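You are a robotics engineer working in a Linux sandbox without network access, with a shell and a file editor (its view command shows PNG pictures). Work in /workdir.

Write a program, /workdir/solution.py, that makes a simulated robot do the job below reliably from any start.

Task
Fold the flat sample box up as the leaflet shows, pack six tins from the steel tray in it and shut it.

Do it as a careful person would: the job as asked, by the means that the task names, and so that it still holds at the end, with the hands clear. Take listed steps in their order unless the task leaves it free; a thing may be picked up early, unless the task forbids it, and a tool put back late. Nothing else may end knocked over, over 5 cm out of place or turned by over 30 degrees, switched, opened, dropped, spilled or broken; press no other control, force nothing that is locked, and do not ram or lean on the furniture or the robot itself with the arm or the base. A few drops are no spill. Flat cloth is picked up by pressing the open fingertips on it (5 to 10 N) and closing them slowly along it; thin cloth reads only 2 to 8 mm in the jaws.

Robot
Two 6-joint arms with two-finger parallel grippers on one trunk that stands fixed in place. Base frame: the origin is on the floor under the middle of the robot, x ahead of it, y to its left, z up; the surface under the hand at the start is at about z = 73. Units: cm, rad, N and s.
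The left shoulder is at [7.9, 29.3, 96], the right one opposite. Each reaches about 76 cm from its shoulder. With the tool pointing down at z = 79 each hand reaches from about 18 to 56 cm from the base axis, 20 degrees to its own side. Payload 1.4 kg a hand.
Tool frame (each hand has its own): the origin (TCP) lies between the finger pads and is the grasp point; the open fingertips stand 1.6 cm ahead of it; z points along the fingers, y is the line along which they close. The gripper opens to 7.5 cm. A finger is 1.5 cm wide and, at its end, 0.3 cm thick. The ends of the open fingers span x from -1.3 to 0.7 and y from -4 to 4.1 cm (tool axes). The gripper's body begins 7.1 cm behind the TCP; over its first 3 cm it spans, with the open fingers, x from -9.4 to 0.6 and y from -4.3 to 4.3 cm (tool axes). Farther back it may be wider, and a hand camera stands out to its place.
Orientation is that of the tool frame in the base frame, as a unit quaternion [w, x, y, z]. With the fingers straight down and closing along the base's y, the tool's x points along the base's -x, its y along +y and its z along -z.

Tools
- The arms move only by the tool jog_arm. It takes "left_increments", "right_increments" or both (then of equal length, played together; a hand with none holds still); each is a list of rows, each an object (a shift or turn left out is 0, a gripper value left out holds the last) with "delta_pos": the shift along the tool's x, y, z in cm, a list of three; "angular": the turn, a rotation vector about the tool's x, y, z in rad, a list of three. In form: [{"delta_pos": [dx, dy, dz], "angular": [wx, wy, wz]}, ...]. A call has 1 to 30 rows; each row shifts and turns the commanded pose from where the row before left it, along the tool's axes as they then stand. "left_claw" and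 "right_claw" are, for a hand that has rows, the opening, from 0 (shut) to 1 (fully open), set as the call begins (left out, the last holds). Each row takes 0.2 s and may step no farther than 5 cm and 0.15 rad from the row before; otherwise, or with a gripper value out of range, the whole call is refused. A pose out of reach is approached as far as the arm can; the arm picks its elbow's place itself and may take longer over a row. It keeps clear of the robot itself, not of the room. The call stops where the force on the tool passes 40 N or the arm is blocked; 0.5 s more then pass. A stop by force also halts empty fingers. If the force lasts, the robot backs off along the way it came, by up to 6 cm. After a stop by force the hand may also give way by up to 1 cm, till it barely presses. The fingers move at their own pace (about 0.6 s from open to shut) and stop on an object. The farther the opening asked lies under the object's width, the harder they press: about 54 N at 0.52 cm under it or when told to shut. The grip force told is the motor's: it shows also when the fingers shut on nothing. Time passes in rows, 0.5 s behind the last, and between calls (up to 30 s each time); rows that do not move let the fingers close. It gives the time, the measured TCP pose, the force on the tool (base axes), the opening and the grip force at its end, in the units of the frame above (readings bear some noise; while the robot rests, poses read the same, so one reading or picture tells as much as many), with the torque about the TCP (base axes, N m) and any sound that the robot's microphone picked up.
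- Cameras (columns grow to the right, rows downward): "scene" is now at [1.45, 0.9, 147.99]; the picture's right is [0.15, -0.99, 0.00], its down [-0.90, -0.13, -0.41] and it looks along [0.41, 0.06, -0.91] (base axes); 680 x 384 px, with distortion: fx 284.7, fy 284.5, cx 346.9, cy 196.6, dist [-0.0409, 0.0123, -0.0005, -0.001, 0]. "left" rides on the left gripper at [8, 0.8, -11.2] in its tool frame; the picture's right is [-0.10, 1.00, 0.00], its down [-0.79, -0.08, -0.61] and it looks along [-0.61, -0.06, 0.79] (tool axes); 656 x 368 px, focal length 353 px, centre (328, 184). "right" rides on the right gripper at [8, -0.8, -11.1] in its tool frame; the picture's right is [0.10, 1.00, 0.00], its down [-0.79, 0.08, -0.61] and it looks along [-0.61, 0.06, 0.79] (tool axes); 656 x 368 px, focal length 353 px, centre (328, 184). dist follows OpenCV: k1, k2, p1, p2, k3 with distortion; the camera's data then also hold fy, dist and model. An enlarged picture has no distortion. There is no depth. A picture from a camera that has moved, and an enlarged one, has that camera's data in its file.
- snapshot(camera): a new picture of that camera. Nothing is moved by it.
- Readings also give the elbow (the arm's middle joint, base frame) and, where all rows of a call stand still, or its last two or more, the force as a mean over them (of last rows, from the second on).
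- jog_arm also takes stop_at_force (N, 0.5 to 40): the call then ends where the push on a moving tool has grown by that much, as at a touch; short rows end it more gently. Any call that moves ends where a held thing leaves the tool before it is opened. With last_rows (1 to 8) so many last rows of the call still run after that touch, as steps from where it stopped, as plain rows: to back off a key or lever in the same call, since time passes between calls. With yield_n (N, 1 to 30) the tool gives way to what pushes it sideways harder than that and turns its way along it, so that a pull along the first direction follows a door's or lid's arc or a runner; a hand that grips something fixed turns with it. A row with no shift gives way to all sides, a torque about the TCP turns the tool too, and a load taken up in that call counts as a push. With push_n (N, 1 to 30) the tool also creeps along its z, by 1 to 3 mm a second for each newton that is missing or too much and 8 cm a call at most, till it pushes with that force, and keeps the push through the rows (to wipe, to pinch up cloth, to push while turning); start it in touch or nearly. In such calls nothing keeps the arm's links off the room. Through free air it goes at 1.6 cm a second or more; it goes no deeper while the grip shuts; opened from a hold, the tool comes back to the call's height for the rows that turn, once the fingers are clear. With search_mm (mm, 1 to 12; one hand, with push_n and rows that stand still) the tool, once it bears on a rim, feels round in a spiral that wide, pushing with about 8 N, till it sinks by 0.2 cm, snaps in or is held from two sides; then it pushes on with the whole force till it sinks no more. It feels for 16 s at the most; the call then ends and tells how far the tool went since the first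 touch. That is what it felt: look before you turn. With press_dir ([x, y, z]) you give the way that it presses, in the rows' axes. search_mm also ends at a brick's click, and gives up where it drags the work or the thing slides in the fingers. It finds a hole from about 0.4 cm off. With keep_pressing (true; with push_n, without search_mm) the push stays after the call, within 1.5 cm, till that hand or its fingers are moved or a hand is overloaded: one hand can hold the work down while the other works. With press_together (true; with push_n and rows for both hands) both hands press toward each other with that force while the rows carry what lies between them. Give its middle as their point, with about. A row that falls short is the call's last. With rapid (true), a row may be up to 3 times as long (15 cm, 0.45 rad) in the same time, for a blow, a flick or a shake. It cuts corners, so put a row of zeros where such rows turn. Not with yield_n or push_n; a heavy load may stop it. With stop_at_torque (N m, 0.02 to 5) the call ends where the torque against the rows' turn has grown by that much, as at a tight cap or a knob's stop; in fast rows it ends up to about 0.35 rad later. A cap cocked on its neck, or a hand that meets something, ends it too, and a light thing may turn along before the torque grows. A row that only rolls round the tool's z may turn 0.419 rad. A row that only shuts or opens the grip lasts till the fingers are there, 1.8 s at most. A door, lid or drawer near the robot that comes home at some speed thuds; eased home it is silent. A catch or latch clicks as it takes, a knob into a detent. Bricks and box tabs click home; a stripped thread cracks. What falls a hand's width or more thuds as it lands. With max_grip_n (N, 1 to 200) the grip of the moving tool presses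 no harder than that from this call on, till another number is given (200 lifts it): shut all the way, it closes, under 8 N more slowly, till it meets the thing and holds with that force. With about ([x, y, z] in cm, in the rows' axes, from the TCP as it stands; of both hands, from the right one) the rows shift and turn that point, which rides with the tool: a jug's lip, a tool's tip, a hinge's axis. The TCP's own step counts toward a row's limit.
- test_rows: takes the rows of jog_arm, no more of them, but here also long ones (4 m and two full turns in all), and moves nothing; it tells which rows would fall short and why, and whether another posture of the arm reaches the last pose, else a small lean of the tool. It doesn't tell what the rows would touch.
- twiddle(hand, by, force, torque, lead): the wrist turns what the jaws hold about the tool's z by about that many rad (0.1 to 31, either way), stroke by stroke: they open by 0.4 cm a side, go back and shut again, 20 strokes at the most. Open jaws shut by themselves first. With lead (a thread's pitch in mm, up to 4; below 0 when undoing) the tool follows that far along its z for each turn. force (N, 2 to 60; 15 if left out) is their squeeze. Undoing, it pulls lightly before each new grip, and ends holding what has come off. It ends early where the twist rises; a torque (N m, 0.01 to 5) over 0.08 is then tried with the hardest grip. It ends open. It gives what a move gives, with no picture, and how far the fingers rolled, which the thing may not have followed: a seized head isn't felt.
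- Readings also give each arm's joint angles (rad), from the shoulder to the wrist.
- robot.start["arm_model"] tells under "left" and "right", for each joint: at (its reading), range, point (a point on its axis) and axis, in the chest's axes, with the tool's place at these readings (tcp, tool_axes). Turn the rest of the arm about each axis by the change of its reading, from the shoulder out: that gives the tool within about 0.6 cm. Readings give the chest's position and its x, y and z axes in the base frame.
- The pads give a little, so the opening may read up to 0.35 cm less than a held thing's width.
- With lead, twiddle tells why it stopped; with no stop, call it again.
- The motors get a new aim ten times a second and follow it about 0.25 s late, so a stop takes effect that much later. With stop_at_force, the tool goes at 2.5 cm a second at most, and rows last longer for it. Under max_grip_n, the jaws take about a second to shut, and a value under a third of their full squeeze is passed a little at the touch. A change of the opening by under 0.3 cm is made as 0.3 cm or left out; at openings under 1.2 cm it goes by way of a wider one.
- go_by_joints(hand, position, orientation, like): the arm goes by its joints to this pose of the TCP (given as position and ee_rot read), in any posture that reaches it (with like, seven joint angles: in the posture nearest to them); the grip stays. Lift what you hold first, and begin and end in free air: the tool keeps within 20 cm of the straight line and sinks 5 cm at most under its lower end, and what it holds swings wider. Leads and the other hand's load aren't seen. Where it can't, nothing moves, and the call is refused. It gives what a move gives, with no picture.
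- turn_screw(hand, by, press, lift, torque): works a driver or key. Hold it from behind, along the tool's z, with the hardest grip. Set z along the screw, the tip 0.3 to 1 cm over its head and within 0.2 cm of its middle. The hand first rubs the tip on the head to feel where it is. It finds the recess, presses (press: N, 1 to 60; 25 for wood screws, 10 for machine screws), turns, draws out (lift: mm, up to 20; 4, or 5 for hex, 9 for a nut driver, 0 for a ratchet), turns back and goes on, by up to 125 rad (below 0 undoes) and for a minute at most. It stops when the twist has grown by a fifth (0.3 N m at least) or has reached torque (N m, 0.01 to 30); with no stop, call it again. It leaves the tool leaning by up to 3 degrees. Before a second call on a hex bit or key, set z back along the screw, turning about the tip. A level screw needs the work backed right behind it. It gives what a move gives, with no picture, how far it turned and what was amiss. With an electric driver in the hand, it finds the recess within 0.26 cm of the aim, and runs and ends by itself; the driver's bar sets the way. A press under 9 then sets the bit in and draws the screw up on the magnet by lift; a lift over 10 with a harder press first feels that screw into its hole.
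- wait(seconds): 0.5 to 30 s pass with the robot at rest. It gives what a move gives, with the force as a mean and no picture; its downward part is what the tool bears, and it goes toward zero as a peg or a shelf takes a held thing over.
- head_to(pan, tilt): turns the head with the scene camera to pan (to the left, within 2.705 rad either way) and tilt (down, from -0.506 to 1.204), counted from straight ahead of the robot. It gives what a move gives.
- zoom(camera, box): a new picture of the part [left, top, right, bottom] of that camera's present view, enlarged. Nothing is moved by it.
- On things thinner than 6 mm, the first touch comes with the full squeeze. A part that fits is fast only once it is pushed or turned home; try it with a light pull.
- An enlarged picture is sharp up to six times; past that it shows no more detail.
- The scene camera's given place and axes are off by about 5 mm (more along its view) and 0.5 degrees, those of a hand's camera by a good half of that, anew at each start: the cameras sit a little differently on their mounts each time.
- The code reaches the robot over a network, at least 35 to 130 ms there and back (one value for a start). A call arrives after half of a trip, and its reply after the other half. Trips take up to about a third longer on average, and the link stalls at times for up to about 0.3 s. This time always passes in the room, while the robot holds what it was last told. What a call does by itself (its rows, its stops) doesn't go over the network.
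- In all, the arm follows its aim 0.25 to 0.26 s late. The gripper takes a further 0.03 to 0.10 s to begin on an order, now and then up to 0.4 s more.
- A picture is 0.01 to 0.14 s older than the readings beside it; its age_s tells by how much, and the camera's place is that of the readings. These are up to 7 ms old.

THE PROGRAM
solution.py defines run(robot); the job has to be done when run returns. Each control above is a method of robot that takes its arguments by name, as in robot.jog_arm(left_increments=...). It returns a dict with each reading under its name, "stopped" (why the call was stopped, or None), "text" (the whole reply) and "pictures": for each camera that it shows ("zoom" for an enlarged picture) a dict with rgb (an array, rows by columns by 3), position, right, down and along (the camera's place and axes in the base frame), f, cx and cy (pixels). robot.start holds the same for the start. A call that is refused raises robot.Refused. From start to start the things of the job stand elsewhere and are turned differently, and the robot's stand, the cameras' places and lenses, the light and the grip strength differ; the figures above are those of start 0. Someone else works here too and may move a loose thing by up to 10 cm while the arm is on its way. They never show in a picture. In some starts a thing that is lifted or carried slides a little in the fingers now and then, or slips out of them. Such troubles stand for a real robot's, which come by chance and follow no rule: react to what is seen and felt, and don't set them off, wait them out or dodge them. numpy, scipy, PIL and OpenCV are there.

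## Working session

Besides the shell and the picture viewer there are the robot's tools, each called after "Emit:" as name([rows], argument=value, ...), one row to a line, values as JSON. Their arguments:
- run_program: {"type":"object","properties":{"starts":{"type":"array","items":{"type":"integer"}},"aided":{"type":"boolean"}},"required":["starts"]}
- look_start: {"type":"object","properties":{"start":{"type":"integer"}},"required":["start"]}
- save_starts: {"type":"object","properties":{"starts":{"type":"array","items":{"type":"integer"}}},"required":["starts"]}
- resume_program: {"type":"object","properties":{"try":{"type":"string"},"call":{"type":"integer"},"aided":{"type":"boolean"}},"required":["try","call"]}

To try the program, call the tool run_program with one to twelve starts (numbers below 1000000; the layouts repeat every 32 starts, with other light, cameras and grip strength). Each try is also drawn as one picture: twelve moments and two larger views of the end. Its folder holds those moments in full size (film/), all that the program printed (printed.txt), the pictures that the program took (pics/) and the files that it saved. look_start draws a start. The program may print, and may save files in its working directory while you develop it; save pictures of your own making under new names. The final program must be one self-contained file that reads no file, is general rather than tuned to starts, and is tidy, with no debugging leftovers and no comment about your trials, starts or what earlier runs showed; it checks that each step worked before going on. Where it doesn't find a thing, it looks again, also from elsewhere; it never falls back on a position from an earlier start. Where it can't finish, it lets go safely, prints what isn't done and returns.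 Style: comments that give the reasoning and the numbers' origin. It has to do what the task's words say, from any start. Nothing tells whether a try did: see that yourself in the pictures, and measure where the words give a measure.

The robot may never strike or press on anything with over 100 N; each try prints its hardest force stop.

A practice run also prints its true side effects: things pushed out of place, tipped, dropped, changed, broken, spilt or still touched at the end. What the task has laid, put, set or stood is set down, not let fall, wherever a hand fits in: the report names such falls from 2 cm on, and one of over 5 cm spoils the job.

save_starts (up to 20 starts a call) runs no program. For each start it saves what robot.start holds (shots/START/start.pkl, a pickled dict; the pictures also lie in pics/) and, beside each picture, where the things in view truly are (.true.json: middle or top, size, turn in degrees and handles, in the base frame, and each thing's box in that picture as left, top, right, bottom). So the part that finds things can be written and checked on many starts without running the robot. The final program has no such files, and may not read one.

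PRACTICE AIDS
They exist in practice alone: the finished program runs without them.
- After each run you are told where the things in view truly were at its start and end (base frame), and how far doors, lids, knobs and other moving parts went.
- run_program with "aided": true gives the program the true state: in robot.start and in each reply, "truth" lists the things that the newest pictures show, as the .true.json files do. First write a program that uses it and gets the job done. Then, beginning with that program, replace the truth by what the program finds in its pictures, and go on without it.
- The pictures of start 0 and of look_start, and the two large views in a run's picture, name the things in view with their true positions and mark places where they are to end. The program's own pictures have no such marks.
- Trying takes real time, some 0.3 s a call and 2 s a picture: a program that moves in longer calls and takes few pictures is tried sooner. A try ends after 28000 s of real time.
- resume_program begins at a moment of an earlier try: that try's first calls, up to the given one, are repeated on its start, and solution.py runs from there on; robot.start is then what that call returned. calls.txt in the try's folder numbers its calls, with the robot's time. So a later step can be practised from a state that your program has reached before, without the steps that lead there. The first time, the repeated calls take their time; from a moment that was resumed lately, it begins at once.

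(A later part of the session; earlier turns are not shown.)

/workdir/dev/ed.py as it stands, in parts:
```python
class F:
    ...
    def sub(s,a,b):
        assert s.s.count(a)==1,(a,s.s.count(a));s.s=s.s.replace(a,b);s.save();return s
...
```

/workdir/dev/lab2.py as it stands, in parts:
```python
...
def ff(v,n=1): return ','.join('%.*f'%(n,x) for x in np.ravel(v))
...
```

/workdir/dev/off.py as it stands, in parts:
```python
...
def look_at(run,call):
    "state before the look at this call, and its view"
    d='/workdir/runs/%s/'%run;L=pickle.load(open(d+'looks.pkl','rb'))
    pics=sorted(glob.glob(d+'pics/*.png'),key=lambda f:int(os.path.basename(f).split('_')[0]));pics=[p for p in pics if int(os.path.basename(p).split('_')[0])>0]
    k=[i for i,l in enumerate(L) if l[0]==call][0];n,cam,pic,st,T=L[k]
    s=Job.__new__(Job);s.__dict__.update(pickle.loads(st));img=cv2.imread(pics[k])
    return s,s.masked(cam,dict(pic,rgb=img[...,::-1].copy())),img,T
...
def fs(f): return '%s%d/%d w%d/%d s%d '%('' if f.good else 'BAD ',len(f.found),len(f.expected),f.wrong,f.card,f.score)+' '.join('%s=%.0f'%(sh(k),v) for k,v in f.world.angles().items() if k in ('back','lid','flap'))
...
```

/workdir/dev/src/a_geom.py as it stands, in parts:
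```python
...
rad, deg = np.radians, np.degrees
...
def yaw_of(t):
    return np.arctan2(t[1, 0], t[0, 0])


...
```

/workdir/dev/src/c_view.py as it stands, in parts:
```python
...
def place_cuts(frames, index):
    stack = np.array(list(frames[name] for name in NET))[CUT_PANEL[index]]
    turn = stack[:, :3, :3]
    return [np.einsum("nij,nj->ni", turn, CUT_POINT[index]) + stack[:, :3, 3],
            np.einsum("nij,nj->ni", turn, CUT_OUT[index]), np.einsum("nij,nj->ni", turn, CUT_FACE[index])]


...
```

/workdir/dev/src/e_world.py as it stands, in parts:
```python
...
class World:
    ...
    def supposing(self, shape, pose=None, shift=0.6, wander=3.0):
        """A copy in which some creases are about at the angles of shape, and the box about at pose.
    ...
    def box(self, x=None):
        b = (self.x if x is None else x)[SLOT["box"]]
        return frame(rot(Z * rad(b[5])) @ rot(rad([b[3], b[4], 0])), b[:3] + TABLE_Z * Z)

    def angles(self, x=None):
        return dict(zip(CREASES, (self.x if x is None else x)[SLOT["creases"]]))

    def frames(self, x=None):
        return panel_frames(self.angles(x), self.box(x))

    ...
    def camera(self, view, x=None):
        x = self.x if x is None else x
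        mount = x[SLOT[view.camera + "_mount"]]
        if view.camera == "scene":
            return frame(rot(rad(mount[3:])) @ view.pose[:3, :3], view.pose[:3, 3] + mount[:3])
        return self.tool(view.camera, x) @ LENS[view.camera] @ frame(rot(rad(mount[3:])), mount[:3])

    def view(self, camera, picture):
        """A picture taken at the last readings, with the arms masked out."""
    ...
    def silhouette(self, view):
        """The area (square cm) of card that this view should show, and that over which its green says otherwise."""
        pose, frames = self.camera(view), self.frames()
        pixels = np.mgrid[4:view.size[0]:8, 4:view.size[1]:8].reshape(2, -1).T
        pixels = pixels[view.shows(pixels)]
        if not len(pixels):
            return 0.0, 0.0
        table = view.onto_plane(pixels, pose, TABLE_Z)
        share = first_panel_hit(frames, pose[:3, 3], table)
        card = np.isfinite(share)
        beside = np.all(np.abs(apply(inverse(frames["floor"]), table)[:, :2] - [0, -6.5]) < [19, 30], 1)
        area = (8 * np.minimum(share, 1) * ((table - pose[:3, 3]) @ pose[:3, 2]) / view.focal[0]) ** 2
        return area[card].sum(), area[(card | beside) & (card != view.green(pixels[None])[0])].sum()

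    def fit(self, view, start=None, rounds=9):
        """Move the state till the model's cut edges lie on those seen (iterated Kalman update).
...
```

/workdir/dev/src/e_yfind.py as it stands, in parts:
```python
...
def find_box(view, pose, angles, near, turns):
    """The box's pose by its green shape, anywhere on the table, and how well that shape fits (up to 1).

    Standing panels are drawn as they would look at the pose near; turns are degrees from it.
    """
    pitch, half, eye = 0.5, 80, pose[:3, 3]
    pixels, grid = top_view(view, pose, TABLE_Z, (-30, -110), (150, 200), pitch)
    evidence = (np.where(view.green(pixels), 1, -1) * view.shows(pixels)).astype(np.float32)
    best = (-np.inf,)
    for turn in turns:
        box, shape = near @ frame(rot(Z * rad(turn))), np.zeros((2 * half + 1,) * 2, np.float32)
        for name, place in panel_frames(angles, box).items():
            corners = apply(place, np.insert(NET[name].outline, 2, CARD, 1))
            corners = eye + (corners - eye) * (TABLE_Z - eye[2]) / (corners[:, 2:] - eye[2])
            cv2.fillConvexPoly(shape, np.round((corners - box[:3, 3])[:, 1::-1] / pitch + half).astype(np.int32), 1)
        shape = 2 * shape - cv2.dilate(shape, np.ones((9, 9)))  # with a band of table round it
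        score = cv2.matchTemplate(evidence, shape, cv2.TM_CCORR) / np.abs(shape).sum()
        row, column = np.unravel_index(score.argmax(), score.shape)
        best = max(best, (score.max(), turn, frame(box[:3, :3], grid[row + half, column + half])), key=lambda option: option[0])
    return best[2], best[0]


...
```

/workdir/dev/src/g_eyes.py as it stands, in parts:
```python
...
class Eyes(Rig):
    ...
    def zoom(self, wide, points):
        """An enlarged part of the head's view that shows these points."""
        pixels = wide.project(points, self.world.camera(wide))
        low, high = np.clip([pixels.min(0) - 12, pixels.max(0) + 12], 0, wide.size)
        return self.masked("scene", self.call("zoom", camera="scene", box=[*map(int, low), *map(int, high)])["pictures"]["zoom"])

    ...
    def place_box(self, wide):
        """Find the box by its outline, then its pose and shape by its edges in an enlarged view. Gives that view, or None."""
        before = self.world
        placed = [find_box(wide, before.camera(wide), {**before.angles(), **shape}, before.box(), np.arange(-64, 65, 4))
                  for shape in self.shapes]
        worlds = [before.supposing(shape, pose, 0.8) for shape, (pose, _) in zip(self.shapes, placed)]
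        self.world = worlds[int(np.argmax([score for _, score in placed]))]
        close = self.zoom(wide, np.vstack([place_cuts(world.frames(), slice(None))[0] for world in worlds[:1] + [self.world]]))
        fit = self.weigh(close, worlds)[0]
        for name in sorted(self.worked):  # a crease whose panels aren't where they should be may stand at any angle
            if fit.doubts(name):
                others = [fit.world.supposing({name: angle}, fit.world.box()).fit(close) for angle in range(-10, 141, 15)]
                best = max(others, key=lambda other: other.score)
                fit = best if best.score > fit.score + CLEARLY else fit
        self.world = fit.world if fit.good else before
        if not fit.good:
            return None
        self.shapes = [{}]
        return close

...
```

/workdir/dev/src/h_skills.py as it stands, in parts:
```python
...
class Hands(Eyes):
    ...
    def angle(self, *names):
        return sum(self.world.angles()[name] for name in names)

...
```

```bash
cd /workdir; cat dev/src/i_tins.py dev/src/j_job.py
```

```text
# ---------------------------------------------------------------- the tins
TIN_OPEN, TIN_LOOSE = 6.6, 5.1  # the opening to take a tin, and to let it go among others
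OVER_TINS, OVER_TRAY, OVER_WALLS = 3.3, 5.0, 6.4  # how high a tin is carried, and from where it is looked at


def common_grip(picks, places):
    """The best hand and tilt that are good both to take a tin and to set it down: (merit, (hand, tilt))."""
    return max(((picks[key][0] + places[key][0], key) for key in picks if key in places), default=(-9, None))


class Packer(Hands):
    def tin_grips(self, box, middle, opening, rise):
        """For each hand and tilt about the jaws' line, the best way round to hold a tin here: {(hand, tilt): (merit, pose)}."""
        stages, grips = [Stage(opening, self.folded(box), ("table", "floor", "near back ear", "far back ear"))] * 3, {}
        for tilt in (0, 15, -15, 28, -28, 40, -40):
            turns = np.array([jaw_turn(rot(Z * yaw) @ X, 0, 1, tilt) for yaw in rad(np.arange(0, 360, 10))])
            down = frames_of(turns, middle + (0.3 + abs(tilt) / 200) * Z - turns @ TIN_GRIP)
            poses = np.stack([frame(p=height * Z) @ down for height in (rise, rise / 2, 0)], 1)
            for hand in HANDS:
                # A negative tilt also lowers the camera, which then sees the lid at a slant.
                found = self.choose(hand, poses, stages, np.full(len(down), max(tilt / 100, -tilt / 60)))
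                if found:
                    grips[hand, tilt] = found[0], down[found[1]]
        return grips

    def in_box(self, tin):
        return NET["floor"].outside(apply(inverse(self.world.box()), tin)) < 0

    def plan_spots(self, box):
        """The free spots, each with the grips that are good there whichever others are filled; None if one is out of reach."""
        room, places = self.room, []
        packed, loose = room.packed, room.loose
        spots = np.delete(SPOTS, linear_sum_assignment(cdist(np.reshape(packed, (-1, 3)), SPOTS))[1], 0)
        room.loose = [tin for tin in loose if not self.in_box(tin)]
        for k, spot in enumerate(spots):
            room.packed = [*packed, *np.delete(spots, k, 0)]
            places.append(self.tin_grips(box, apply(box, spot), TIN_LOOSE, OVER_WALLS) if all(places) else {})
        room.packed, room.loose = packed, loose
        return all(places) and list(zip(spots, places))

    def tins_near(self, view, middle, reach):
        """The tins that a hand's view shows at about this place and height, nearest first."""
        found = find_tins(view, self.world.camera(view), middle[2] + TIN_HEIGHT / 2, middle[:2] - reach - 3, [2 * reach + 6] * 2, 0.1)
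        return sorted((at for at, score in found if score > 0.55), key=lambda at: np.linalg.norm(at - middle))

    def opening_for(self, tin):
        return TIN_LOOSE + 0.4 if self.in_box(tin) else TIN_OPEN

    def take_tin(self, tin, hand, pick):
        """Gives the tin's middle in the tool frame."""
        self.park(OTHER[hand])
        self.travel(hand, shifted(pick, OVER_TRAY * Z), self.opening_for(tin))
        seen = self.tins_near(self.snap(hand), tin, 3)
        if not seen:
            raise Trouble("a tin is not where it was")
        pick = shifted(pick, seen[0] - tin)
        self.move(hand, shifted(pick, OVER_TINS * Z), speed=8)
        self.steer({hand: pick})
        if self.force(hand)[2] > 12:
            raise Trouble("a finger came down on something")
        self.set_jaws(hand, 0, 45, rows=5)
        inside = apply(inverse(self.world.tool(hand)), seen[0]) * [1, 0, 1]
        self.room.loose = [other for other in self.room.loose if other is not tin]
        self.carrying[hand] = pick
        self.move(hand, shifted(pick, OVER_TINS * Z), speed=8)
        self.feel_tin(hand)
        return inside

    def feel_tin(self, hand):
        if not -0.7 < self.world.opening[hand] - 2 * TIN_RADIUS < 0.4:
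            del self.carrying[hand]
            raise Trouble("the tin is not in the jaws")

    def carry(self, hand, goal):
        """Take a tin to a pose above the box, level, and no higher than it must go."""
        frames, start = self.world.frames(), self.here(hand)
        poses = np.array([between(start, goal, share) for share in np.linspace(0, 1, 17)])
        tins = poses[:, :3, 3] + poses[:, :3, :3] @ TIN_GRIP
        near_box = NET["floor"].outside(apply(inverse(frames["floor"]), tins)) < 6.5
        poses[:, 2, 3] = np.where(np.maximum.accumulate(near_box), goal[2, 3], start[2, 3])
        stages = [Stage(2 * TIN_RADIUS, frames, other=self.balls(OTHER[hand]))] * len(poses)
        if self.room.spare(hand, poses[None], stages)[0] > 0:
            self.move(hand, poses, speed=16)
        else:
            self.move(hand, shifted(start, (OVER_WALLS - OVER_TINS) * Z))
            self.travel(hand, goal)
        self.feel_tin(hand)

    def note_packed(self, view):
        """Correct the places of the packed tins that this view shows."""
        box = self.world.box()
        for at in apply(inverse(box), np.reshape(self.tins_near(view, apply(box, SPOTS.mean(0)), 9), (-1, 3))):
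            for k, middle in enumerate(self.room.packed):
                if np.linalg.norm(at - middle) < 1.5:
                    self.room.packed[k] = at

    def set_tin(self, hand, inside, spot, place):
        self.carry(hand, shifted(self.world.box() @ place, OVER_WALLS * Z))
        view = self.check(hand)
        self.note_packed(view)
        # The jaws draw a tin a little as they shut, and it may slide in them on the way.
        tool = self.world.tool(hand)
        for seen in self.tins_near(view, apply(tool, inside), 1.5)[:1]:
            if np.linalg.norm(seen - apply(tool, inside)) < 2:
                inside = apply(inverse(tool), seen) * [1, 0, 1]
        for other in self.room.packed:  # give way to a neighbour that stands off its spot
            spot = spot + unit(spot - other) * np.clip(2 * TIN_RADIUS + 0.7 - np.linalg.norm(spot - other), 0, 0.4)
        down = self.world.box() @ shifted(place, spot - apply(place, inside))
        self.move(hand, [shifted(down, OVER_WALLS * Z), shifted(down, OVER_TINS * Z)], speed=8)
        self.steer({hand: shifted(down, 0.8 * Z)})
        if self.force(hand)[2] > 12:
            raise Trouble("the tin came down on something")
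        self.steer({hand: shifted(down, -0.2 * Z)}, speed=5)
        self.feel_tin(hand)
        self.room.packed.append(apply(inverse(self.world.box()) @ self.world.tool(hand), inside) * [1, 1, 0] + spot * Z)
        self.set_jaws(hand, TIN_LOOSE, rows=2)
        del self.carrying[hand]
        self.move(hand, shifted(down, OVER_WALLS * Z), speed=12)

    def put_down(self, hand):
        """Set a tin down outside the box: where it was taken, unless another place has been chosen."""
        pose, here = self.carrying[hand], self.here(hand)
        above = shifted(pose, OVER_TRAY * Z)
        high = max(above[2, 3], here[2, 3], TABLE_Z + OVER_WALLS + 2 if self.in_box(here[:3, 3]) else 0)
        self.move(hand, [shifted(here, (high - here[2, 3]) * Z), shifted(above, (high - above[2, 3]) * Z), shifted(pose, 0.8 * Z)])
        self.steer({hand: shifted(pose, -0.2 * Z)}, speed=5)
        self.set_jaws(hand, TIN_LOOSE + 0.5)
        del self.carrying[hand]
        self.move(hand, above)

    def pass_on(self, tin, picks, places):
        """Where no hand reaches both a tin and its spot, one sets it on the table for the other. Gives its middle and the grips there."""
        outline = place_cuts(self.world.frames(), slice(None))[0]
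        grid = np.array([[x, y, TABLE_Z + TIN_HEIGHT / 2] for x in self.room.edge + np.arange(6, 27, 3) for y in range(-15, 16, 3)])
        for middle in sorted(grid, key=lambda at: np.hypot(at[0] - 38, at[1])):  # both arms work easily about there
            if min(cdist([middle], outline).min(), *(slab.distance(middle) for slab in self.room.obstacles())) > 7 and not self.in_box(middle):
                grips = self.tin_grips(self.world.box(), middle, TIN_OPEN, OVER_TRAY)
                key = common_grip(picks, grips)[1]
                if key and common_grip(grips, places)[1]:
                    hand = key[0]
                    self.take_tin(tin, hand, picks[key][1])
                    self.carry(hand, shifted(grips[key][1], OVER_TRAY * Z))
                    self.carrying[hand] = grips[key][1]
                    self.put_down(hand)
                    self.room.loose.append(middle)
                    return middle, grips
        raise Trouble("there is no place to pass a tin on")

    def pack(self):
        """Carry the loose tins to the free spots, first any that stands badly in the box, and count them again."""
        self.survey()
        spots = self.arrange(self.plan_spots)
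        box = self.world.box()
        tins = [(tin, self.tin_grips(box, tin, self.opening_for(tin), OVER_TRAY)) for tin in self.room.loose]
        tins = sorted((entry for entry in tins if entry[1]), key=lambda entry: not self.in_box(entry[0]))
        if not tins:
            raise Trouble("no loose tin is within reach")
        for n, k in zip(*linear_sum_assignment([[common_grip(picks, places)[0] for _, places in spots] for _, picks in tins], maximize=True)):
            (tin, picks), (spot, places) = tins[n], spots[k]
            if not common_grip(picks, places)[1]:
                tin, picks = self.pass_on(tin, picks, places)
            key = common_grip(picks, places)[1]
            self.set_tin(key[0], self.take_tin(tin, key[0], picks[key][1]), spot, inverse(box) @ places[key][1])
        self.survey()


# ---------------------------------------------------------------- the job
class Unfinished(Exception):
    """A step could not be done, so those after it can't be either."""


LOCKED = {"front": 89.5, "rim": 85, "inner": 94.5, **SQUARE}  # the double wall holds the front ears, and they the sides
DOUBLED = {"front": 90, "rim": 74, "inner": 105, **SQUARE}  # but with its tabs still on the floor
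SPRUNG = {"front": 51, "rim": 45, "inner": 66}  # open again from there
EAR_TOP = 165
SHUT = {"back": 88, "lid": 93, "flap": 87}  # the lid's top then lies level on the walls


class Job(Packer):
    def __init__(self, robot):
        super().__init__(robot)
        self.relief = dict.fromkeys(PINCHED, 0)  # N by which a fold is to press less, where it has overloaded the arm
        self.least_lift = 14.5  # degrees of the front wall's end, for fingertips to go under it
        self.top_bent = self.squeezed = self.pressed_home = self.lid_lifted = False

    def pursue(self, what, attempt, measure, wanted, least, tries):
        """Attempt a step till the measure of it is as wanted. The least will do, if one more attempt doesn't better it."""
        spare = 1
        for _ in range(tries):
            if measure() >= wanted or measure() >= least and not spare:
                return
            try:
                enough = measure() >= least
                attempt()
                spare -= enough
            except Trouble as trouble:
                print(f"While {what}: {trouble}.")
                self.recover()
        if measure() < least:
            raise Unfinished(what)

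    def recover(self):
        """Let go of everything and look afresh."""
        for _ in range(3):
            with suppress(Trouble):
                self.let_go()
                for hand in list(self.carrying):
                    self.put_down(hand)
                return self.survey()
        raise Unfinished("finding the box")

    def begin(self):
        self.play({hand: [self.command(hand, PARKED[hand])] for hand in HANDS}, 20)
        self.survey()

    def fold_in_jaws(self, name):
        parts = ("rim", "inner") if name == "rim" else (name,)
        plan = self.arrange(lambda box: self.plan_pinch(box, name, self.angle(*parts)))
        top = plan.top
        if name == "rim":  # two creases in a row spring back twice as far
            self.expect({"rim": 0.75 * rest_after(top - YIELD), "inner": 0.25 * rest_after(top - YIELD)})
        elif name in SIDES and top > 130:  # pressed home, which bends its ears back a little
            self.expect({name: 82, f"{name} front ear": -8, f"{name} back ear": -8})
        else:
            self.expect({name: rest_after(top)})
        try:
            self.pinch(plan, self.relief[name])
        except Overload:
            self.relief[name] = min(self.relief[name] + 3, 6)
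            raise
        self.look(plan.hand)

    def raise_side(self, name):
        # A side stands after three goes, from these angles; the box is first put where all can be reached.
        if self.angle(name) < FLAT:
            for _ in range(2):
                if not self.shift_box(lambda box: all(self.plan_pinch(box, name, rest) for rest in (0, 17, 36)), settle=True):
                    break
        self.fold_in_jaws(name)

    def fold_ear(self, name):
        top = EAR_TOP if "front" in name else 165
        turn, place = self.arrange(lambda box: self.plan_ear(box, name, top))
        self.hold(OTHER[turn.hand], place, 18)
        self.expect({name: rest_after(top) - 10, NET[name].parent: 84})
        self.turn(turn)
        self.look(turn.hand)

    def front_progress(self):
        """0: the front wall is flat; 1: its end is lifted; 2: it leans; 3: its top is bent over; 4: it is doubled;
        5: its tabs have clicked; 6: they are pressed home."""
        front, bend = self.angle("front"), self.angle("rim", "inner")
        if front > 80 and bend > 160:
            return 4 if self.clicks < 2 else 5 + self.pressed_home
        if front > 20 and self.top_bent:
            return 3
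        return 2 if front > 28 else 1 if bend > self.least_lift else 0

    def scoop_front(self):
        push, place = self.arrange(self.plan_scoop)
        self.hold(OTHER[push.hand], place, 22)
        self.expect({"front": 42, "rim": self.angle("rim") + 3, "inner": self.angle("inner") + 2})
        poses = self.push(push)
        self.move(push.hand, [*poses[-2:], shifted(poses[-1], 3 * Z + self.world.box()[:3, 1])])
        self.look(push.hand)
        if self.angle("front") < 15:  # the fingertips have missed the gap
            self.least_lift = min(self.angle("rim", "inner") + 2, 21)

    def bend_front(self):
        turn = self.arrange(lambda box: self.plan_bend(box, 119))
        self.unhold(OTHER[turn.hand])
        bent = front_shape(42, 57)
        self.expect(bent)
        self.turn(turn, 200)
        # From above, a bend looks much like a steeper wall. That the grip held to the end tells more.
        self.shapes, self.top_bent = [bent], True
        self.look(turn.hand)

    def roll_front(self):
        push, place = self.arrange(self.plan_roll)
        self.hold(OTHER[push.hand], place, 22)
        self.shapes, self.clicks, self.squeezed = [DOUBLED, SPRUNG, front_shape(50, 85), {}], 0, False
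        self.roll(push)
        self.look_at_front(push.hand)

    def look_at_front(self, hand):
        """Once both tabs have clicked, the wall's shape is known better than a picture tells it."""
        if self.clicks >= 2:
            self.world, self.shapes = self.world.locking(LOCKED), [{}]
        self.look(hand)

    def seat_tabs(self):
        """A squeeze brings the tabs over their slots and a press sends them down, so these take turns."""
        self.squeezed = not self.squeezed
        if not self.squeezed:
            return self.press_tabs()
        plan = self.arrange(self.plan_squeeze)
        self.shapes = [DOUBLED, SPRUNG]
        self.squeeze(plan)
        self.look_at_front(plan.hand)

    def press_tabs(self):
        hand, place = self.arrange(lambda box: self.plan_press(box, np.array([[0, 7.25, WALL_HEIGHT + 0.1]]), DOUBLE_WALL))
        self.shapes = [DOUBLED, SPRUNG] if self.clicks < 2 else [{}]
        self.press(hand, place, (10, 18, 26, 31))
        self.pressed_home = self.clicks >= 2
        self.look_at_front(hand)

    def double_front(self):
        (lambda: self.fold_in_jaws("rim"), self.scoop_front, self.bend_front, self.roll_front, self.seat_tabs, self.press_tabs)[self.front_progress()]()

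    def flatten_ear(self, name):
        push, place = self.arrange(lambda box: self.plan_flatten(box, name))
        self.hold(OTHER[push.hand], place, 14)
        self.expect({name: 93})
        poses = self.push(push)
        self.move(push.hand, [*poses[-3:], shifted(poses[-1], 5 * Z)], speed=8)
        self.look(push.hand)

    def lid_progress(self):
        """0: the back wall lies flat; 1: it leans; 2: the lid is ajar with its flap inside; 3: it is shut."""
        slope = self.angle("back", "lid")
        if self.angle("flap") > 70 and slope > 160:
            return 3 if slope > 175 else 2
        return int(self.angle("back") > (25 if self.lid_lifted else 32))  # where closing has failed, it is lifted again

    def lift_lid(self):
        turn, place = self.arrange(self.plan_lift)
        self.hold(OTHER[turn.hand], place, 20)
        self.expect({"back": 37, "lid": 0, "flap": self.angle("flap")})
        self.turn(turn)
        self.lid_lifted = True

    def close_lid(self):
        self.lid_lifted = False
        push, place, tuck = self.arrange(self.plan_close)
        self.hold(tuck.hand, place, 16)
        flap = self.angle("flap")
        self.expect(SHUT, {"back": 87, "lid": 80, "flap": 85}, {"back": 87, "lid": 88, "flap": flap}, {"back": 50, "lid": 53, "flap": flap})
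        self.close(push, tuck)

    def press_lid(self):
        points = apply(self.folded(np.eye(4))["lid"], [[u, FLAP_V + 2, 0] for u in (0, 3, -3)])
        hand, place = self.arrange(lambda box: self.plan_press(box, points, ("lid", "flap")))
        self.expect(SHUT)
        self.press(hand, place, (10, 14))

    def shut_lid(self):
        (self.lift_lid, self.close_lid, self.press_lid)[self.lid_progress()]()
        self.survey()

    def steps(self):
        """The job in the leaflet's order: what is being done, the attempt, its measure, the wanted and least measure, the tries."""
        def by_angle(what, attempt, name, *rest):
            return what, lambda: attempt(name), lambda: self.angle(name), *rest

        ears = [f"{side} {end} ear" for end in ("back", "front") for side in ("far", "near")]
        return [("finding the box", self.begin, lambda: bool(self.first_sight), 1, 1, 2),
                *(by_angle(f"raising the {name} side", self.raise_side, name, 76, 66, 16) for name in SIDES),
                *(by_angle(f"folding the {name} in", self.fold_ear, name, 66, 58, 5) for name in ears),
                ("doubling the front wall", self.double_front, self.front_progress, 6, 6, 22),
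                # Wings and flap can only be creased against the table, so before the back wall rises.
                *(by_angle(f"folding the {name} in", self.fold_in_jaws, name, 86, 80, 10) for name in ("far wing", "near wing")),
                by_angle("folding the flap in", self.fold_in_jaws, "flap", 42, 36, 8),
                *(by_angle(f"pressing the {name} home", self.flatten_ear, name, 87, 80, 4) for name in ears[:2]),
                ("packing the tins", self.pack, lambda: len(self.room.packed), TIN_COUNT, TIN_COUNT, 8),
                ("shutting the lid", self.shut_lid, self.lid_progress, 3, 3, 9)]


def run(robot):
    job = Job(robot)
    steps = job.steps()
    try:
        while steps:
            job.pursue(*steps[0])
            steps.pop(0)
        print("The box is folded, holds six tins and is shut.")
    except Unfinished as step:
        print(f"Failed at {step}. Not done: " + "; ".join(what for what, *_ in steps) + ".")
        job.let_go()
    for hand in HANDS:
        with suppress(Trouble):
            job.park(hand)
```

```bash
cd /workdir; cat dev/off.py dev/lab2.py dev/ed.py; cat dev/g.sh dev/f.sh dev/h.sh
```

```text
# offline: load a job state. usage: exec(open('/workdir/dev/off.py').read()); s=load('058_start11',321)
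import sys,pickle,types,os,glob
os.chdir('/tmp')
src=''.join(open(f).read() for f in sorted(glob.glob('/workdir/dev/src/*.py')))+open('/workdir/dev/lab2.py').read()
exec(src,globals())
def load(run,call):
    d,what,edge=pickle.loads(pickle.load(open('/workdir/runs/%s/snap.pkl'%run,'rb'))[call])
    s=Job.__new__(Job);s.top_bent=False;s.__dict__.update(d);return s
def worst(s,hand,pose,stage):
    q=arm_angles(hand,pose)[0];b=arm_balls(hand,pose,q,stage.opening);out=[]
    for name,p in NET.items():
        g=np.where(ON_FINGER&(name in stage.touched),9,p.distance(apply(inverse(stage.frames[name]),b)))-RADII-KEEP;out.append((round(g.min(),2),name,int(g.argmin())))
    for name,sl in [('thing',k) for k in s.room.obstacles()]+[('table',s.room.table),('plate',ROBOT_BODY[0])]:
        g=sl.distance(b)-RADII-KEEP
        if name=='plate': g=np.where(ON_HAND,g,99)
        if name=='table' and 'table' in stage.touched: g=np.where(ON_FINGER,9,g)
        out.append((round(g.min(),2),name,int(g.argmin())))
    return [(float(a),n,(np.round(HAND_BALLS[k,[0,2,5]],1).tolist() if k<len(HAND_BALLS) else 'link')) for a,n,k in sorted(out)[:2]]
def why(s,n=3,holder=False):
    old=s.choose
    def choose(hand,poses,stages,cost,batch=250):
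        r=old(hand,poses,stages,cost,batch)
        if holder or stages[0].other is None:
            q,room=s.room.reach(hand,poses);ok=np.flatnonzero(room.min(1)>0.05);print(hand,'reachable',len(ok),'of',len(poses),'result',r)
            if not len(ok): k=room.min(1).argmax();print('   best room',room[k].round(2),'q',q[k,room[k].argmin()].round(2))
            for i in ok[np.argsort(cost[ok])[:n]]:
                sp=np.array([s.room.spare(hand,poses[[i]][:,[j]],[st])[0] for j,st in enumerate(stages)]);j=sp.argmin()
                print('  ',i,round(cost[i],2),np.round(poses[i,1,:3,2],2),np.round(poses[i,1,:3,0],2),np.round(sp,1),j,worst(s,hand,poses[i,j],stages[j]))
        return r
    s.choose=choose
def at(run,call):
    L=pickle.load(open('/workdir/runs/%s/looks.pkl'%run,'rb'))
    l=[l for l in L if l[0]==call][0];s=Job.__new__(Job);s.__dict__.update(pickle.loads(l[3]));return s
def look_at(run,call):
    "state before the look at this call, and its view"
    d='/workdir/runs/%s/'%run;L=pickle.load(open(d+'looks.pkl','rb'))
    pics=sorted(glob.glob(d+'pics/*.png'),key=lambda f:int(os.path.basename(f).split('_')[0]));pics=[p for p in pics if int(os.path.basename(p).split('_')[0])>0]
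    k=[i for i,l in enumerate(L) if l[0]==call][0];n,cam,pic,st,T=L[k]
    s=Job.__new__(Job);s.__dict__.update(pickle.loads(st));img=cv2.imread(pics[k])
    return s,s.masked(cam,dict(pic,rgb=img[...,::-1].copy())),img,T
def draw(s,view,img,world=None,col=(0,0,255)):
    w=world or s.world;idx,px,_=visible_cuts(view,w.camera(view),w.frames())
    for p in px: cv2.circle(img,tuple(map(int,p)),2,col,-1)
    return img
def fs(f): return '%s%d/%d w%d/%d s%d '%('' if f.good else 'BAD ',len(f.found),len(f.expected),f.wrong,f.card,f.score)+' '.join('%s=%.0f'%(sh(k),v) for k,v in f.world.angles().items() if k in ('back','lid','flap'))
def sil(s,view,img,world=None):
    w=world or s.world;pose,frames=w.camera(view),w.frames()
    px=np.mgrid[4:view.size[0]:8,4:view.size[1]:8].reshape(2,-1).T;px=px[view.shows(px)]
    card=np.isfinite(first_panel_hit(frames,pose[:3,3],view.onto_plane(px,pose,TABLE_Z)));g=view.green(px[None])[0]
    img=np.clip(255*(img/255.)**0.6,0,255).astype(np.uint8)
    for p,c,k in zip(px,card,g):
        if c!=k: cv2.circle(img,tuple(map(int,p)),2,(0,0,255) if c else (255,0,0),-1)
    return img

import pickle,time,base64,zlib,traceback
np.set_printoptions(precision=2,suppress=True,linewidth=250)
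SHORT={'right side':'near','left side':'far','right front ear':'near front ear','right back ear':'near back ear','left front ear':'far front ear','left back ear':'far back ear','front wall':'front','wall top':'rim','inner wall':'inner','back wall':'back','lid':'lid','lid flap':'flap','right lid wing':'near wing','left lid wing':'far wing'}
LOG=open('log.txt','w');NC=[0];SNAP={};LOOKS=[];TRUTH={};T0=time.time();STEP=[0]
def log(*a): print(NC[0],*a,file=LOG,flush=True)
def ff(v,n=1): return ','.join('%.*f'%(n,x) for x in np.ravel(v))
def sh(k): return k.replace(' front ear','F').replace(' back ear','B').replace(' wing','W')
def wrap(cls,name):
    def deco(f):
        old=getattr(cls,name);setattr(cls,name,lambda s,*a,**k:f(old,s,*a,**k))
    return deco
def state(s): return {k:v for k,v in s.__dict__.items() if k not in('robot','last','first_sight') and not callable(v)}
@wrap(Rig,'call')
def _(old,s,name,**kw):
    try: r=old(s,name,**kw)
    finally: NC[0]+=1
    if r.get('truth') and r.get('pictures'):
        tr=r['truth'];TRUTH['a']={SHORT.get(t['name'][16:],t['name']):t['now'] for t in tr if 'now' in t}
        for t in tr:
            if t['name']=='flat sample box': TRUTH['b']=[*t['centre'][:2],(t['yaw']+360)%360-180]
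    ex=[l for l in r['text'].split('\n') if l and not l.startswith(('left_','right_','chest','head','t:')) and 'allow a turn' not in l and 'so far' not in l]
    if ex and (name=='jog_arm' or 'heard' in r['text']): log('TEXT',ex)
    return r
@wrap(Rig,'play')
def _(old,s,paths,speed,*a,**kw):
    try: return old(s,paths,speed,*a,**kw)
    finally:
        for h in paths:
            r=s.last;B=s.world.box();T=inverse(B)@s.world.tool(h);R=B[:3,:3]
            log(h[0],'tip',ff(apply(T,TIP*Z)),'z',ff(T[:3,2],2),'e',ff((read_pose(r,h)[:3,3]-s.aim[h][:3,3])@R),'F',ff(np.array(r[h+'_wrist_force'])@R,0),'M',ff(np.array(r[h+'_moment'])@R,2),'w',r[h+'_grip_width'],round(r[h+'_gripper_force']))
FITS=[]
@wrap(World,'fit')
def _(old,s,*a,**k):
    f=old(s,*a,**k);FITS.append(f);return f
@wrap(Eyes,'masked')
def _(old,s,camera,picture):
    LOOKS.append((NC[0],camera,{k:v for k,v in picture.items() if k!='rgb'},pickle.dumps(state(s)),dict(TRUTH)));return old(s,camera,picture)
def tell(s,tag):
    w=s.world;a=w.angles();t=TRUTH.get('a',{});f=[f for f in FITS if f.world is w] or FITS[-1:]
    rv=[g.score for g in FITS if f and g.differs(f[-1])]
    log(tag,*['%s%d/%d w%d/%d s%d%s'%('' if f.good else 'BAD ',len(f.found),len(f.expected),f.wrong,f.card,f.score,' r%d'%max(rv) if rv else '') for f in f[-1:]],'box',ff(w.x[SLOT['box']][[0,1,5]]),ff(TRUTH.get('b',[])),
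        ' '.join('%s=%.0f%s'%(sh(k),a[k],'/%.0f'%t[k] if k in t else '') for k in a if abs(a[k])>1.5 or abs(t.get(k,0))>1.5));FITS.clear()
def told(name,tag):
    @wrap(Eyes,name)
    def _(old,s,*a,**k):
        if FITS and name=='place_box': tell(s,'UNSURE')
        try: return old(s,*a,**k)
        finally:
            if FITS: tell(s,tag+' '+(a[0][0] if isinstance(a[0],str) else ''))
told('check','check');told('look','LOOK');told('place_box','SURVEY');told('calibrate','CAL')
@wrap(Eyes,'count_tins')
def _(old,s,*a):
    n=old(s,*a);r=s.room
    log('TINS',n,'edge %.1f'%r.edge,'tray',None if r.tray is None else ff([*r.tray[:2,3],deg(yaw_of(r.tray))%180],0),'stand',[ff([*k.outline.min(0),*k.outline.max(0)],0) for k in r.standing],'loose',len(r.loose),'packed',[ff(p[:2]) for p in r.packed]);return n
def say(p):
    if isinstance(p,Pinch): return '%s %s along %s flip %d skew %d back %.1f top %.0f'%(p.name,p.hand,p.along,p.flip,p.skew,p.back,p.top)
    if isinstance(p,Push): return '%s m%.1f z %s'%(p.hand,p.merit,ff(p.poses[1][:3,2]))
    if isinstance(p,np.ndarray): return 'at '+ff(p[:3,3],0)+' z '+ff(p[:3,2]) if p.ndim==2 else ff(p)
    if isinstance(p,list): return ' '.join('%s:%s'%(ff(q[0][:2],0),''.join(sorted({k[0][0] for k in q[1]}))) for q in p)
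    return ' | '.join(map(say,p)) if isinstance(p,tuple) else str(p)
@wrap(Hands,'arrange')
def _(old,s,planner):
    p=old(s,planner);log('PLAN',say(p));return p
for nm in('drag','slide'):
    @wrap(Hands,nm)
    def _(old,s,h,p,goal,nm=nm):
        log('PLAN',nm,h,say(p),'to',ff([*goal[:2,3],deg(yaw_of(goal))]));return old(s,h,p,goal)
@wrap(Packer,'take_tin')
def _(old,s,tin,h,pick):
    log('PLAN take',h,ff(tin),'z',ff(pick[:3,2],2),'y',ff(pick[:3,1],2));r=old(s,tin,h,pick);log('TAKEN',ff(r,2));return r
@wrap(Packer,'tins_near')
def _(old,s,view,middle,reach):
    r=old(s,view,middle,reach);log('SEEN',reach,[ff((a-middle)[:2],2) for a in r]);return r
@wrap(Packer,'set_tin')
def _(old,s,h,inside,spot,place):
    log('PLAN set',h,ff(spot),'z',ff(place[:3,2],2),'y',ff(place[:3,1],2));old(s,h,inside,spot,place);log('SET',ff(s.room.packed[-1],2))
@wrap(Job,'pursue')
def _(old,s,what,attempt,*a):
    def att():
        SNAP[NC[0]]=pickle.dumps((state(s),what,s.first_sight and s.room.edge));log('STEP',what,'t=%d real=%d'%(s.last['t'],time.time()-T0))
        if len(SNAP)%5==0: dump()
        if time.time()-T0>CAP: raise Unfinished('time cap')
        try: attempt()
        except Trouble as e: log('TROUBLE',e,[f.name for f in traceback.extract_tb(e.__traceback__) if f.name not in('_','<lambda>','att')]);raise
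    if STOP and what.startswith(STOP): raise Unfinished('stop')
    return old(s,what,att,*a)
STOP=None;CAP=3900
def dump(): pickle.dump(SNAP,open('snap.pkl','wb'));pickle.dump(LOOKS,open('looks.pkl','wb'))
for c in (World,Room,Slab,Drum): c.__module__='solmod'
import sys,types
sys.modules['solmod']=types.ModuleType('solmod');sys.modules['solmod'].__dict__.update(World=World,Room=Room,Slab=Slab,Drum=Drum)
_run=run
def run(robot):
    if 'RESUME' in globals():
        d,what,edge=pickle.loads(zlib.decompress(base64.b64decode(RESUME[1])));NC[0]=RESUME[0]
        @wrap(Job,'__init__')
        def _(old,s,robot): old(s,robot);s.__dict__.update(d);s.first_sight=True
        @wrap(Job,'steps')
        def _(old,s):
            st=old(s);s.first_sight=None;return st[[x[0] for x in st].index(what):]
        globals()['find_table_edge']=lambda *a:edge
    try: _run(robot)
    finally: log('END real=%d'%(time.time()-T0));dump()
class F:
    def __init__(s,name): s.p='/workdir/dev/src/'+name+'.py';s.s=open(s.p).read()
    def sub(s,a,b):
        assert s.s.count(a)==1,(a,s.s.count(a));s.s=s.s.replace(a,b);s.save();return s
    def cut(s,a,b,new):
        i=s.s.index(a);j=s.s.index(b,i) if b else len(s.s);s.s=s.s[:i]+new+s.s[j:];s.save();return s
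    def save(s): open(s.p,'w').write(s.s)
#!/bin/bash
# dev/g.sh RUN [from] [to] [regex]
d=/workdir/runs/$1; [ -d $d ] || d=$(ls -d /workdir/runs/$1* | tail -1); awk -v a=${2:-0} -v b=${3:-99999} '$1>=a&&$1<=b' $d/log.txt | grep -E "${4:-PLAN|LOOK|SURVEY|UNSURE|TEXT|TROUBLE|CAL|BAD|TINS|END}" | cut -c1-${W:-220}
#!/bin/bash
# dev/f.sh RUN regexOfStep [nth-from-last] : lines of steps matching
W=500 /workdir/dev/g.sh $1 ${2:-0} ${3:-9999} "${4:-.}" | sed -E 's/ (far|near)(B|W)=[-0-9\/]*//g; s/ M [-0-9.,]*//; s/ tip / /; s/\(the readings.*//; s/; the commanded.*//' | cut -c1-${C:-150}
#!/bin/bash
# dev/h.sh RUN stepRegex [regex] : from the first such step on; D = angles to drop
n=$(grep -E "STEP $2" /workdir/runs/$1/log.txt | head -1 | cut -d' ' -f1)
W=600 /workdir/dev/g.sh $1 $n ${TO:-9999} "${3:-.}" | sed -E "s/ (${D:-(far|near)(B|W|F)?|front|rim|inner})=[-0-9\/]*//g; s/ M [-0-9.,]*//; s/ tip / /; s/\(the readings.*//; s/; the commanded.*//" | cut -c1-${C:-170}
```

```bash
cd /workdir; cat dev/fake.py; cat dev/res.py | head -60; ls -d */ | tail -30; ls tries 2>/dev/null | tail -20
```

```text
import sys,os,pickle,glob,time,json
os.makedirs('/tmp/fk%s'%sys.argv[1],exist_ok=True);os.chdir('/tmp/fk%s'%sys.argv[1])
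os.environ['OMP_NUM_THREADS']=os.environ['OPENBLAS_NUM_THREADS']='1'
exec(''.join(open(f).read() for f in sorted(glob.glob('/workdir/dev/src/*.py')))+open('/workdir/dev/lab2.py').read())
exec(open('/workdir/dev/why.py').read())
EDGE={**dict.fromkeys((0,11,16,21,24),20),**dict.fromkeys((1,2,5,8,9,10,15,17,22,30),25),**dict.fromkeys((6,12,13,14,18,19,23,25,26,28),30),**dict.fromkeys((3,4,7,20,27,29,31),35)}
def layout(n):
    T=[t for f in glob.glob('/workdir/shots/%d/pics/*.true.json'%n) for d in [json.load(open(f))] for t in (d if isinstance(d,list) else d['things'])]
    b=[t for t in T if t['name']=='flat sample box'][0];tins=[np.array(c) for c in {tuple(t['centre']) for t in T if t['name']=='tin'}]
    tray,c=find_tray(tins);assert c==len(tins)>=3,(n,c,len(tins))
    return frame(rot(Z*rad(b['yaw']+180)),[*b['centre'][:2],73]),tray
class Fake:
    class Refused(Exception): pass
    def __init__(s,n):
        s.start=pickle.load(open('/workdir/shots/%d/start.pkl'%n,'rb'));s.r={k:v for k,v in s.start.items() if k!='pictures'};s.r['text']='';s.T={h:read_pose(s.r,h) for h in HANDS}
    def jog_arm(s,**k):
        r=s.r=dict(s.r,text='')
        for h in HANDS:
            for row in k.get(h+'_increments',[]):
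                s.T[h]=s.T[h]@frame(rot(row['angular']),row['delta_pos']);r['t']+=0.2
                if arm_angles(h,s.T[h])[1]<-0.03: r['text']='out of reach';log('REACH',h,ff(arm_angles(h,s.T[h])[0],2))
            r[h+'_position']=s.T[h][:3,3].tolist();r[h+'_ee_rot']=np.roll(Rotation.from_matrix(s.T[h][:3,:3]).as_quat(),1).tolist()
            r[h+'_joint angles']=np.insert(arm_angles(h,s.T[h])[0],2,0).tolist();r[h+'_wrist_force']=[0,0,0]
            if h+'_claw' in k: r[h+'_grip_width']=round(max(7.5*k[h+'_claw'],4.5 if h in JOB.carrying or k.get('max_grip_n')==45 else 0.27 if k.get('max_grip_n') in (25,30,200) else 0),2)
        return r
def make(n):
    global JOB
    B,tray=layout(n);s=JOB=Job(Fake(n));s.world.put_box(B,0.1);s.room.put_edge(EDGE[n]);s.room.put_tray(tray);s.room.loose=list(apply(tray,TRAY_SLOTS))
    x=max(B[0,3]+23,58,place_cuts(panel_frames({},B),slice(None))[0][:,0].max()+3);s.room.standing=[Slab([(x,B[1,3]-20),(x+20,B[1,3]-20),(x+20,B[1,3]+20),(x,B[1,3]+20)],73,100)]
    def look(h=None):
        sh_=dict(s.shapes[0])
        if 'rim' in sh_ and len(sh_)==2: r=10.5 if s.angle('rim','inner')<5 else 16.5;sh_={'rim':.78*r,'inner':.22*r}
        if sh_.get('flap',0)>46 and len(sh_)==1: sh_={'flap':48}
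        s.world=s.world.supposing(sh_);s.shapes=[{}]
    def survey():
        for h in HANDS: s.park(h)
        look();s.first_sight=True
    def bear(h,pose,at,force,split=None):
        s.play({h:[s.command(h,pose,-force*Z,at)]},4);s.last[h+'_wrist_force']=[0,0,13];return pose
    s.look=look;s.survey=survey;s.check=lambda h:None;s.snap=lambda h:None;s.bear_down=bear;s.note_packed=lambda v:0;s.tins_near=lambda v,m,r:[m];
    def rat(*a): s.clicks+=2*(n%2)
    sq=s.squeeze
    def sq2(p): sq(p);s.clicks=2
    s.ratchet=rat;s.squeeze=sq2
    s.calibrated=set(HANDS);f=s.force;s.force=lambda h:np.array([0,0,13. if h in s.held else 0])
    return s
if __name__=='__main__':
  for n in map(int,sys.argv[2:]):
    LOG=open('log%d.txt'%n,'w');NC[0]=0;s=make(n);t=time.time();res='OK';B=s.world.box()
    sys.stdout=LOG
    try:
        for st in s.steps(): s.pursue(*st)
        for h in HANDS: s.park(h)
    except Unfinished as e: res='FAIL '+str(e);pickle.dump(state(s)|dict.fromkeys(('look','survey','check','snap','bear_down','note_packed','tins_near','force')),open('fail%d.pkl'%n,'wb'))
    sys.stdout=sys.__stdout__;LOG.flush();L=open('log%d.txt'%n).read().split('\n')
    print(n,'e',EDGE[n],ff([*B[:2,3],deg(yaw_of(B))],0),res,NC[0],'calls %ds'%(time.time()-t),[l.split()[2][0]+l.split()[3][0]+l.split()[-1] for l in L if 'PLAN drag' in l or 'PLAN slide' in l],sorted({l for l in L if l.startswith('While')}),flush=True)
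# python3 dev/res.py run call -> dev/resume.py
import pickle,sys,glob,zlib,base64
d=pickle.load(open(glob.glob('/workdir/runs/%s*/snap.pkl'%sys.argv[1])[0],'rb'))[int(sys.argv[2])]
open('/workdir/dev/resume.py','w').write('RESUME=(%s,%r)\n'%(sys.argv[2],base64.b64encode(zlib.compress(d))))
dev/
pics/
runs/
shots/
start0/
```

```bash
cd /workdir; cat > dev/t.py <<'EOF'
exec(open('/workdir/dev/ed.py').read())
w=F('e_world')
w.sub('''        return area[card].sum(), area[(card | beside) & (card != view.green(pixels[None])[0])].sum()
''','''        # The lid's outside bears gold print, so card counts as missing only where no green is close by.
        green = view.green(pixels + 4.5 * np.array([*product((0, 1, -1), repeat=2)])[:, None])
        return area[card].sum(), area[np.where(card, ~green.any(0), beside & green[0])].sum()
''')
y=F('e_yfind')
y.sub('''"""The box's pose by its green shape, anywhere on the table, and how well that shape fits (up to 1).''','''"""The box's pose by its green shape, anywhere on the table, and the area (square cm) that this shape explains.''')
y.sub('''cv2.TM_CCORR) / np.abs(shape).sum()''','''cv2.TM_CCORR) * pitch ** 2''')
g=F('g_eyes')
g.sub('''        self.world = worlds[int(np.argmax([score for _, score in placed]))]
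        close = self.zoom(wide, np.vstack([place_cuts(world.frames(), slice(None))[0] for world in worlds[:1] + [self.world]]))
''','''        areas = np.array([area for _, area in placed])
        self.world = worlds[areas.argmax()]
        likely = [world for world, area in zip(worlds, areas) if area >= areas.max() - 0.12 * abs(areas.max())]
        close = self.zoom(wide, np.vstack([place_cuts(world.frames(), slice(None))[0] for world in likely]))
''')
EOF
python3 dev/t.py
cat > dev/t.py <<'EOF'
exec(open('/workdir/dev/off.py').read())
for run,calls in (('066_start7',(867,874,875)),('066_start15',(739,)),('066_start1',(928,)),('066_start8',(967,1001,1010)),('066_start3',(894,))):
    for c in calls:
        s,v,img,T=look_at(run,c)
        t=T.get('a',{})
        print(run,c,v.camera,v.focal[0].round(),'truth',{k:round(t[k]) for k in ('back','lid','flap') if k in t},'model',{k:round(s.angle(k)) for k in ('back','lid','flap')},'shapes',len(s.shapes))
        if v.camera=='scene' and v.focal[0]<300:
            for shp in s.shapes:
                p,a=find_box(v,s.world.camera(v),{**s.world.angles(),**shp},s.world.box(),np.arange(-64,65,4));print('   ',{k:round(x) for k,x in shp.items()},ff([*p[:2,3],deg(yaw_of(p))]),round(a))
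            print('   truth',T.get('b'))
        else:
            for sft in (0.6,2.0): print('   ',fs(s.world.supposing({},s.world.box(),sft,wander=1.5).fit(v)))
EOF
python3 dev/t.py
```

```text
066_start7 867 right 353.0 truth {'lid': 10, 'flap': 42} model {'back': 37, 'lid': 6, 'flap': 45} shapes 11
    26/29 w3/33 s21 back=36 lid=6 flap=44
    27/30 w4/34 s22 back=36 lid=6 flap=44
066_start7 874 scene 336.0 truth {'back': 34, 'lid': 10, 'flap': 42} model {'back': 37, 'lid': 6, 'flap': 45} shapes 11
    132/137 w0/477 s128 back=37 lid=6 flap=45
    132/137 w0/477 s128 back=37 lid=6 flap=45
066_start7 875 scene 1034.0 truth {'back': 34, 'lid': 10, 'flap': 42} model {'back': 71, 'lid': 64, 'flap': 73} shapes 11
    BAD 12/64 w183/216 s-121 back=73 lid=67 flap=74
    BAD 26/75 w179/198 s-101 back=84 lid=72 flap=67
066_start15 739 right 353.0 truth {'lid': 14, 'flap': 42} model {'back': 36, 'lid': 5, 'flap': 46} shapes 11
    33/39 w2/61 s27 back=36 lid=6 flap=46
    32/40 w2/62 s24 back=36 lid=5 flap=46
066_start1 928 right 353.0 truth {'lid': 27, 'flap': 33} model {'back': 37, 'lid': 10, 'flap': 44} shapes 11
    BAD 17/32 w5/38 s3 back=36 lid=11 flap=43
    BAD 18/33 w5/38 s4 back=36 lid=11 flap=43
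066_start8 967 right 353.0 truth {'lid': 0, 'flap': 46} model {'back': 37, 'lid': -1, 'flap': 47} shapes 12
    33/50 w4/42 s14 back=37 lid=-0 flap=46
    BAD 24/41 w3/39 s9 back=37 lid=-1 flap=46
066_start8 1001 left 353.0 truth {'back': 90, 'lid': 44, 'flap': 46} model {'back': 89, 'lid': 59, 'flap': 46} shapes 12
    BAD 12/23 w91/76 s-42 back=89 lid=57 flap=46
    BAD 4/43 w40/145 s-50 back=83 lid=54 flap=46
066_start8 1010 scene 1101.0 truth {'back': 46, 'lid': 21, 'flap': 46} model {'back': 95, 'lid': 106, 'flap': 93} shapes 12
    BAD 10/85 w260/157 s-174 back=102 lid=116 flap=93
    BAD 9/84 w254/160 s-172 back=101 lid=114 flap=93
066_start3 894 left 353.0 truth {'back': 90, 'lid': 58, 'flap': 46} model {'back': 89, 'lid': 59, 'flap': 46} shapes 11
    17/24 w11/78 s5 back=92 lid=58 flap=46
    BAD 16/22 w17/78 s2 back=93 lid=57 flap=46
```

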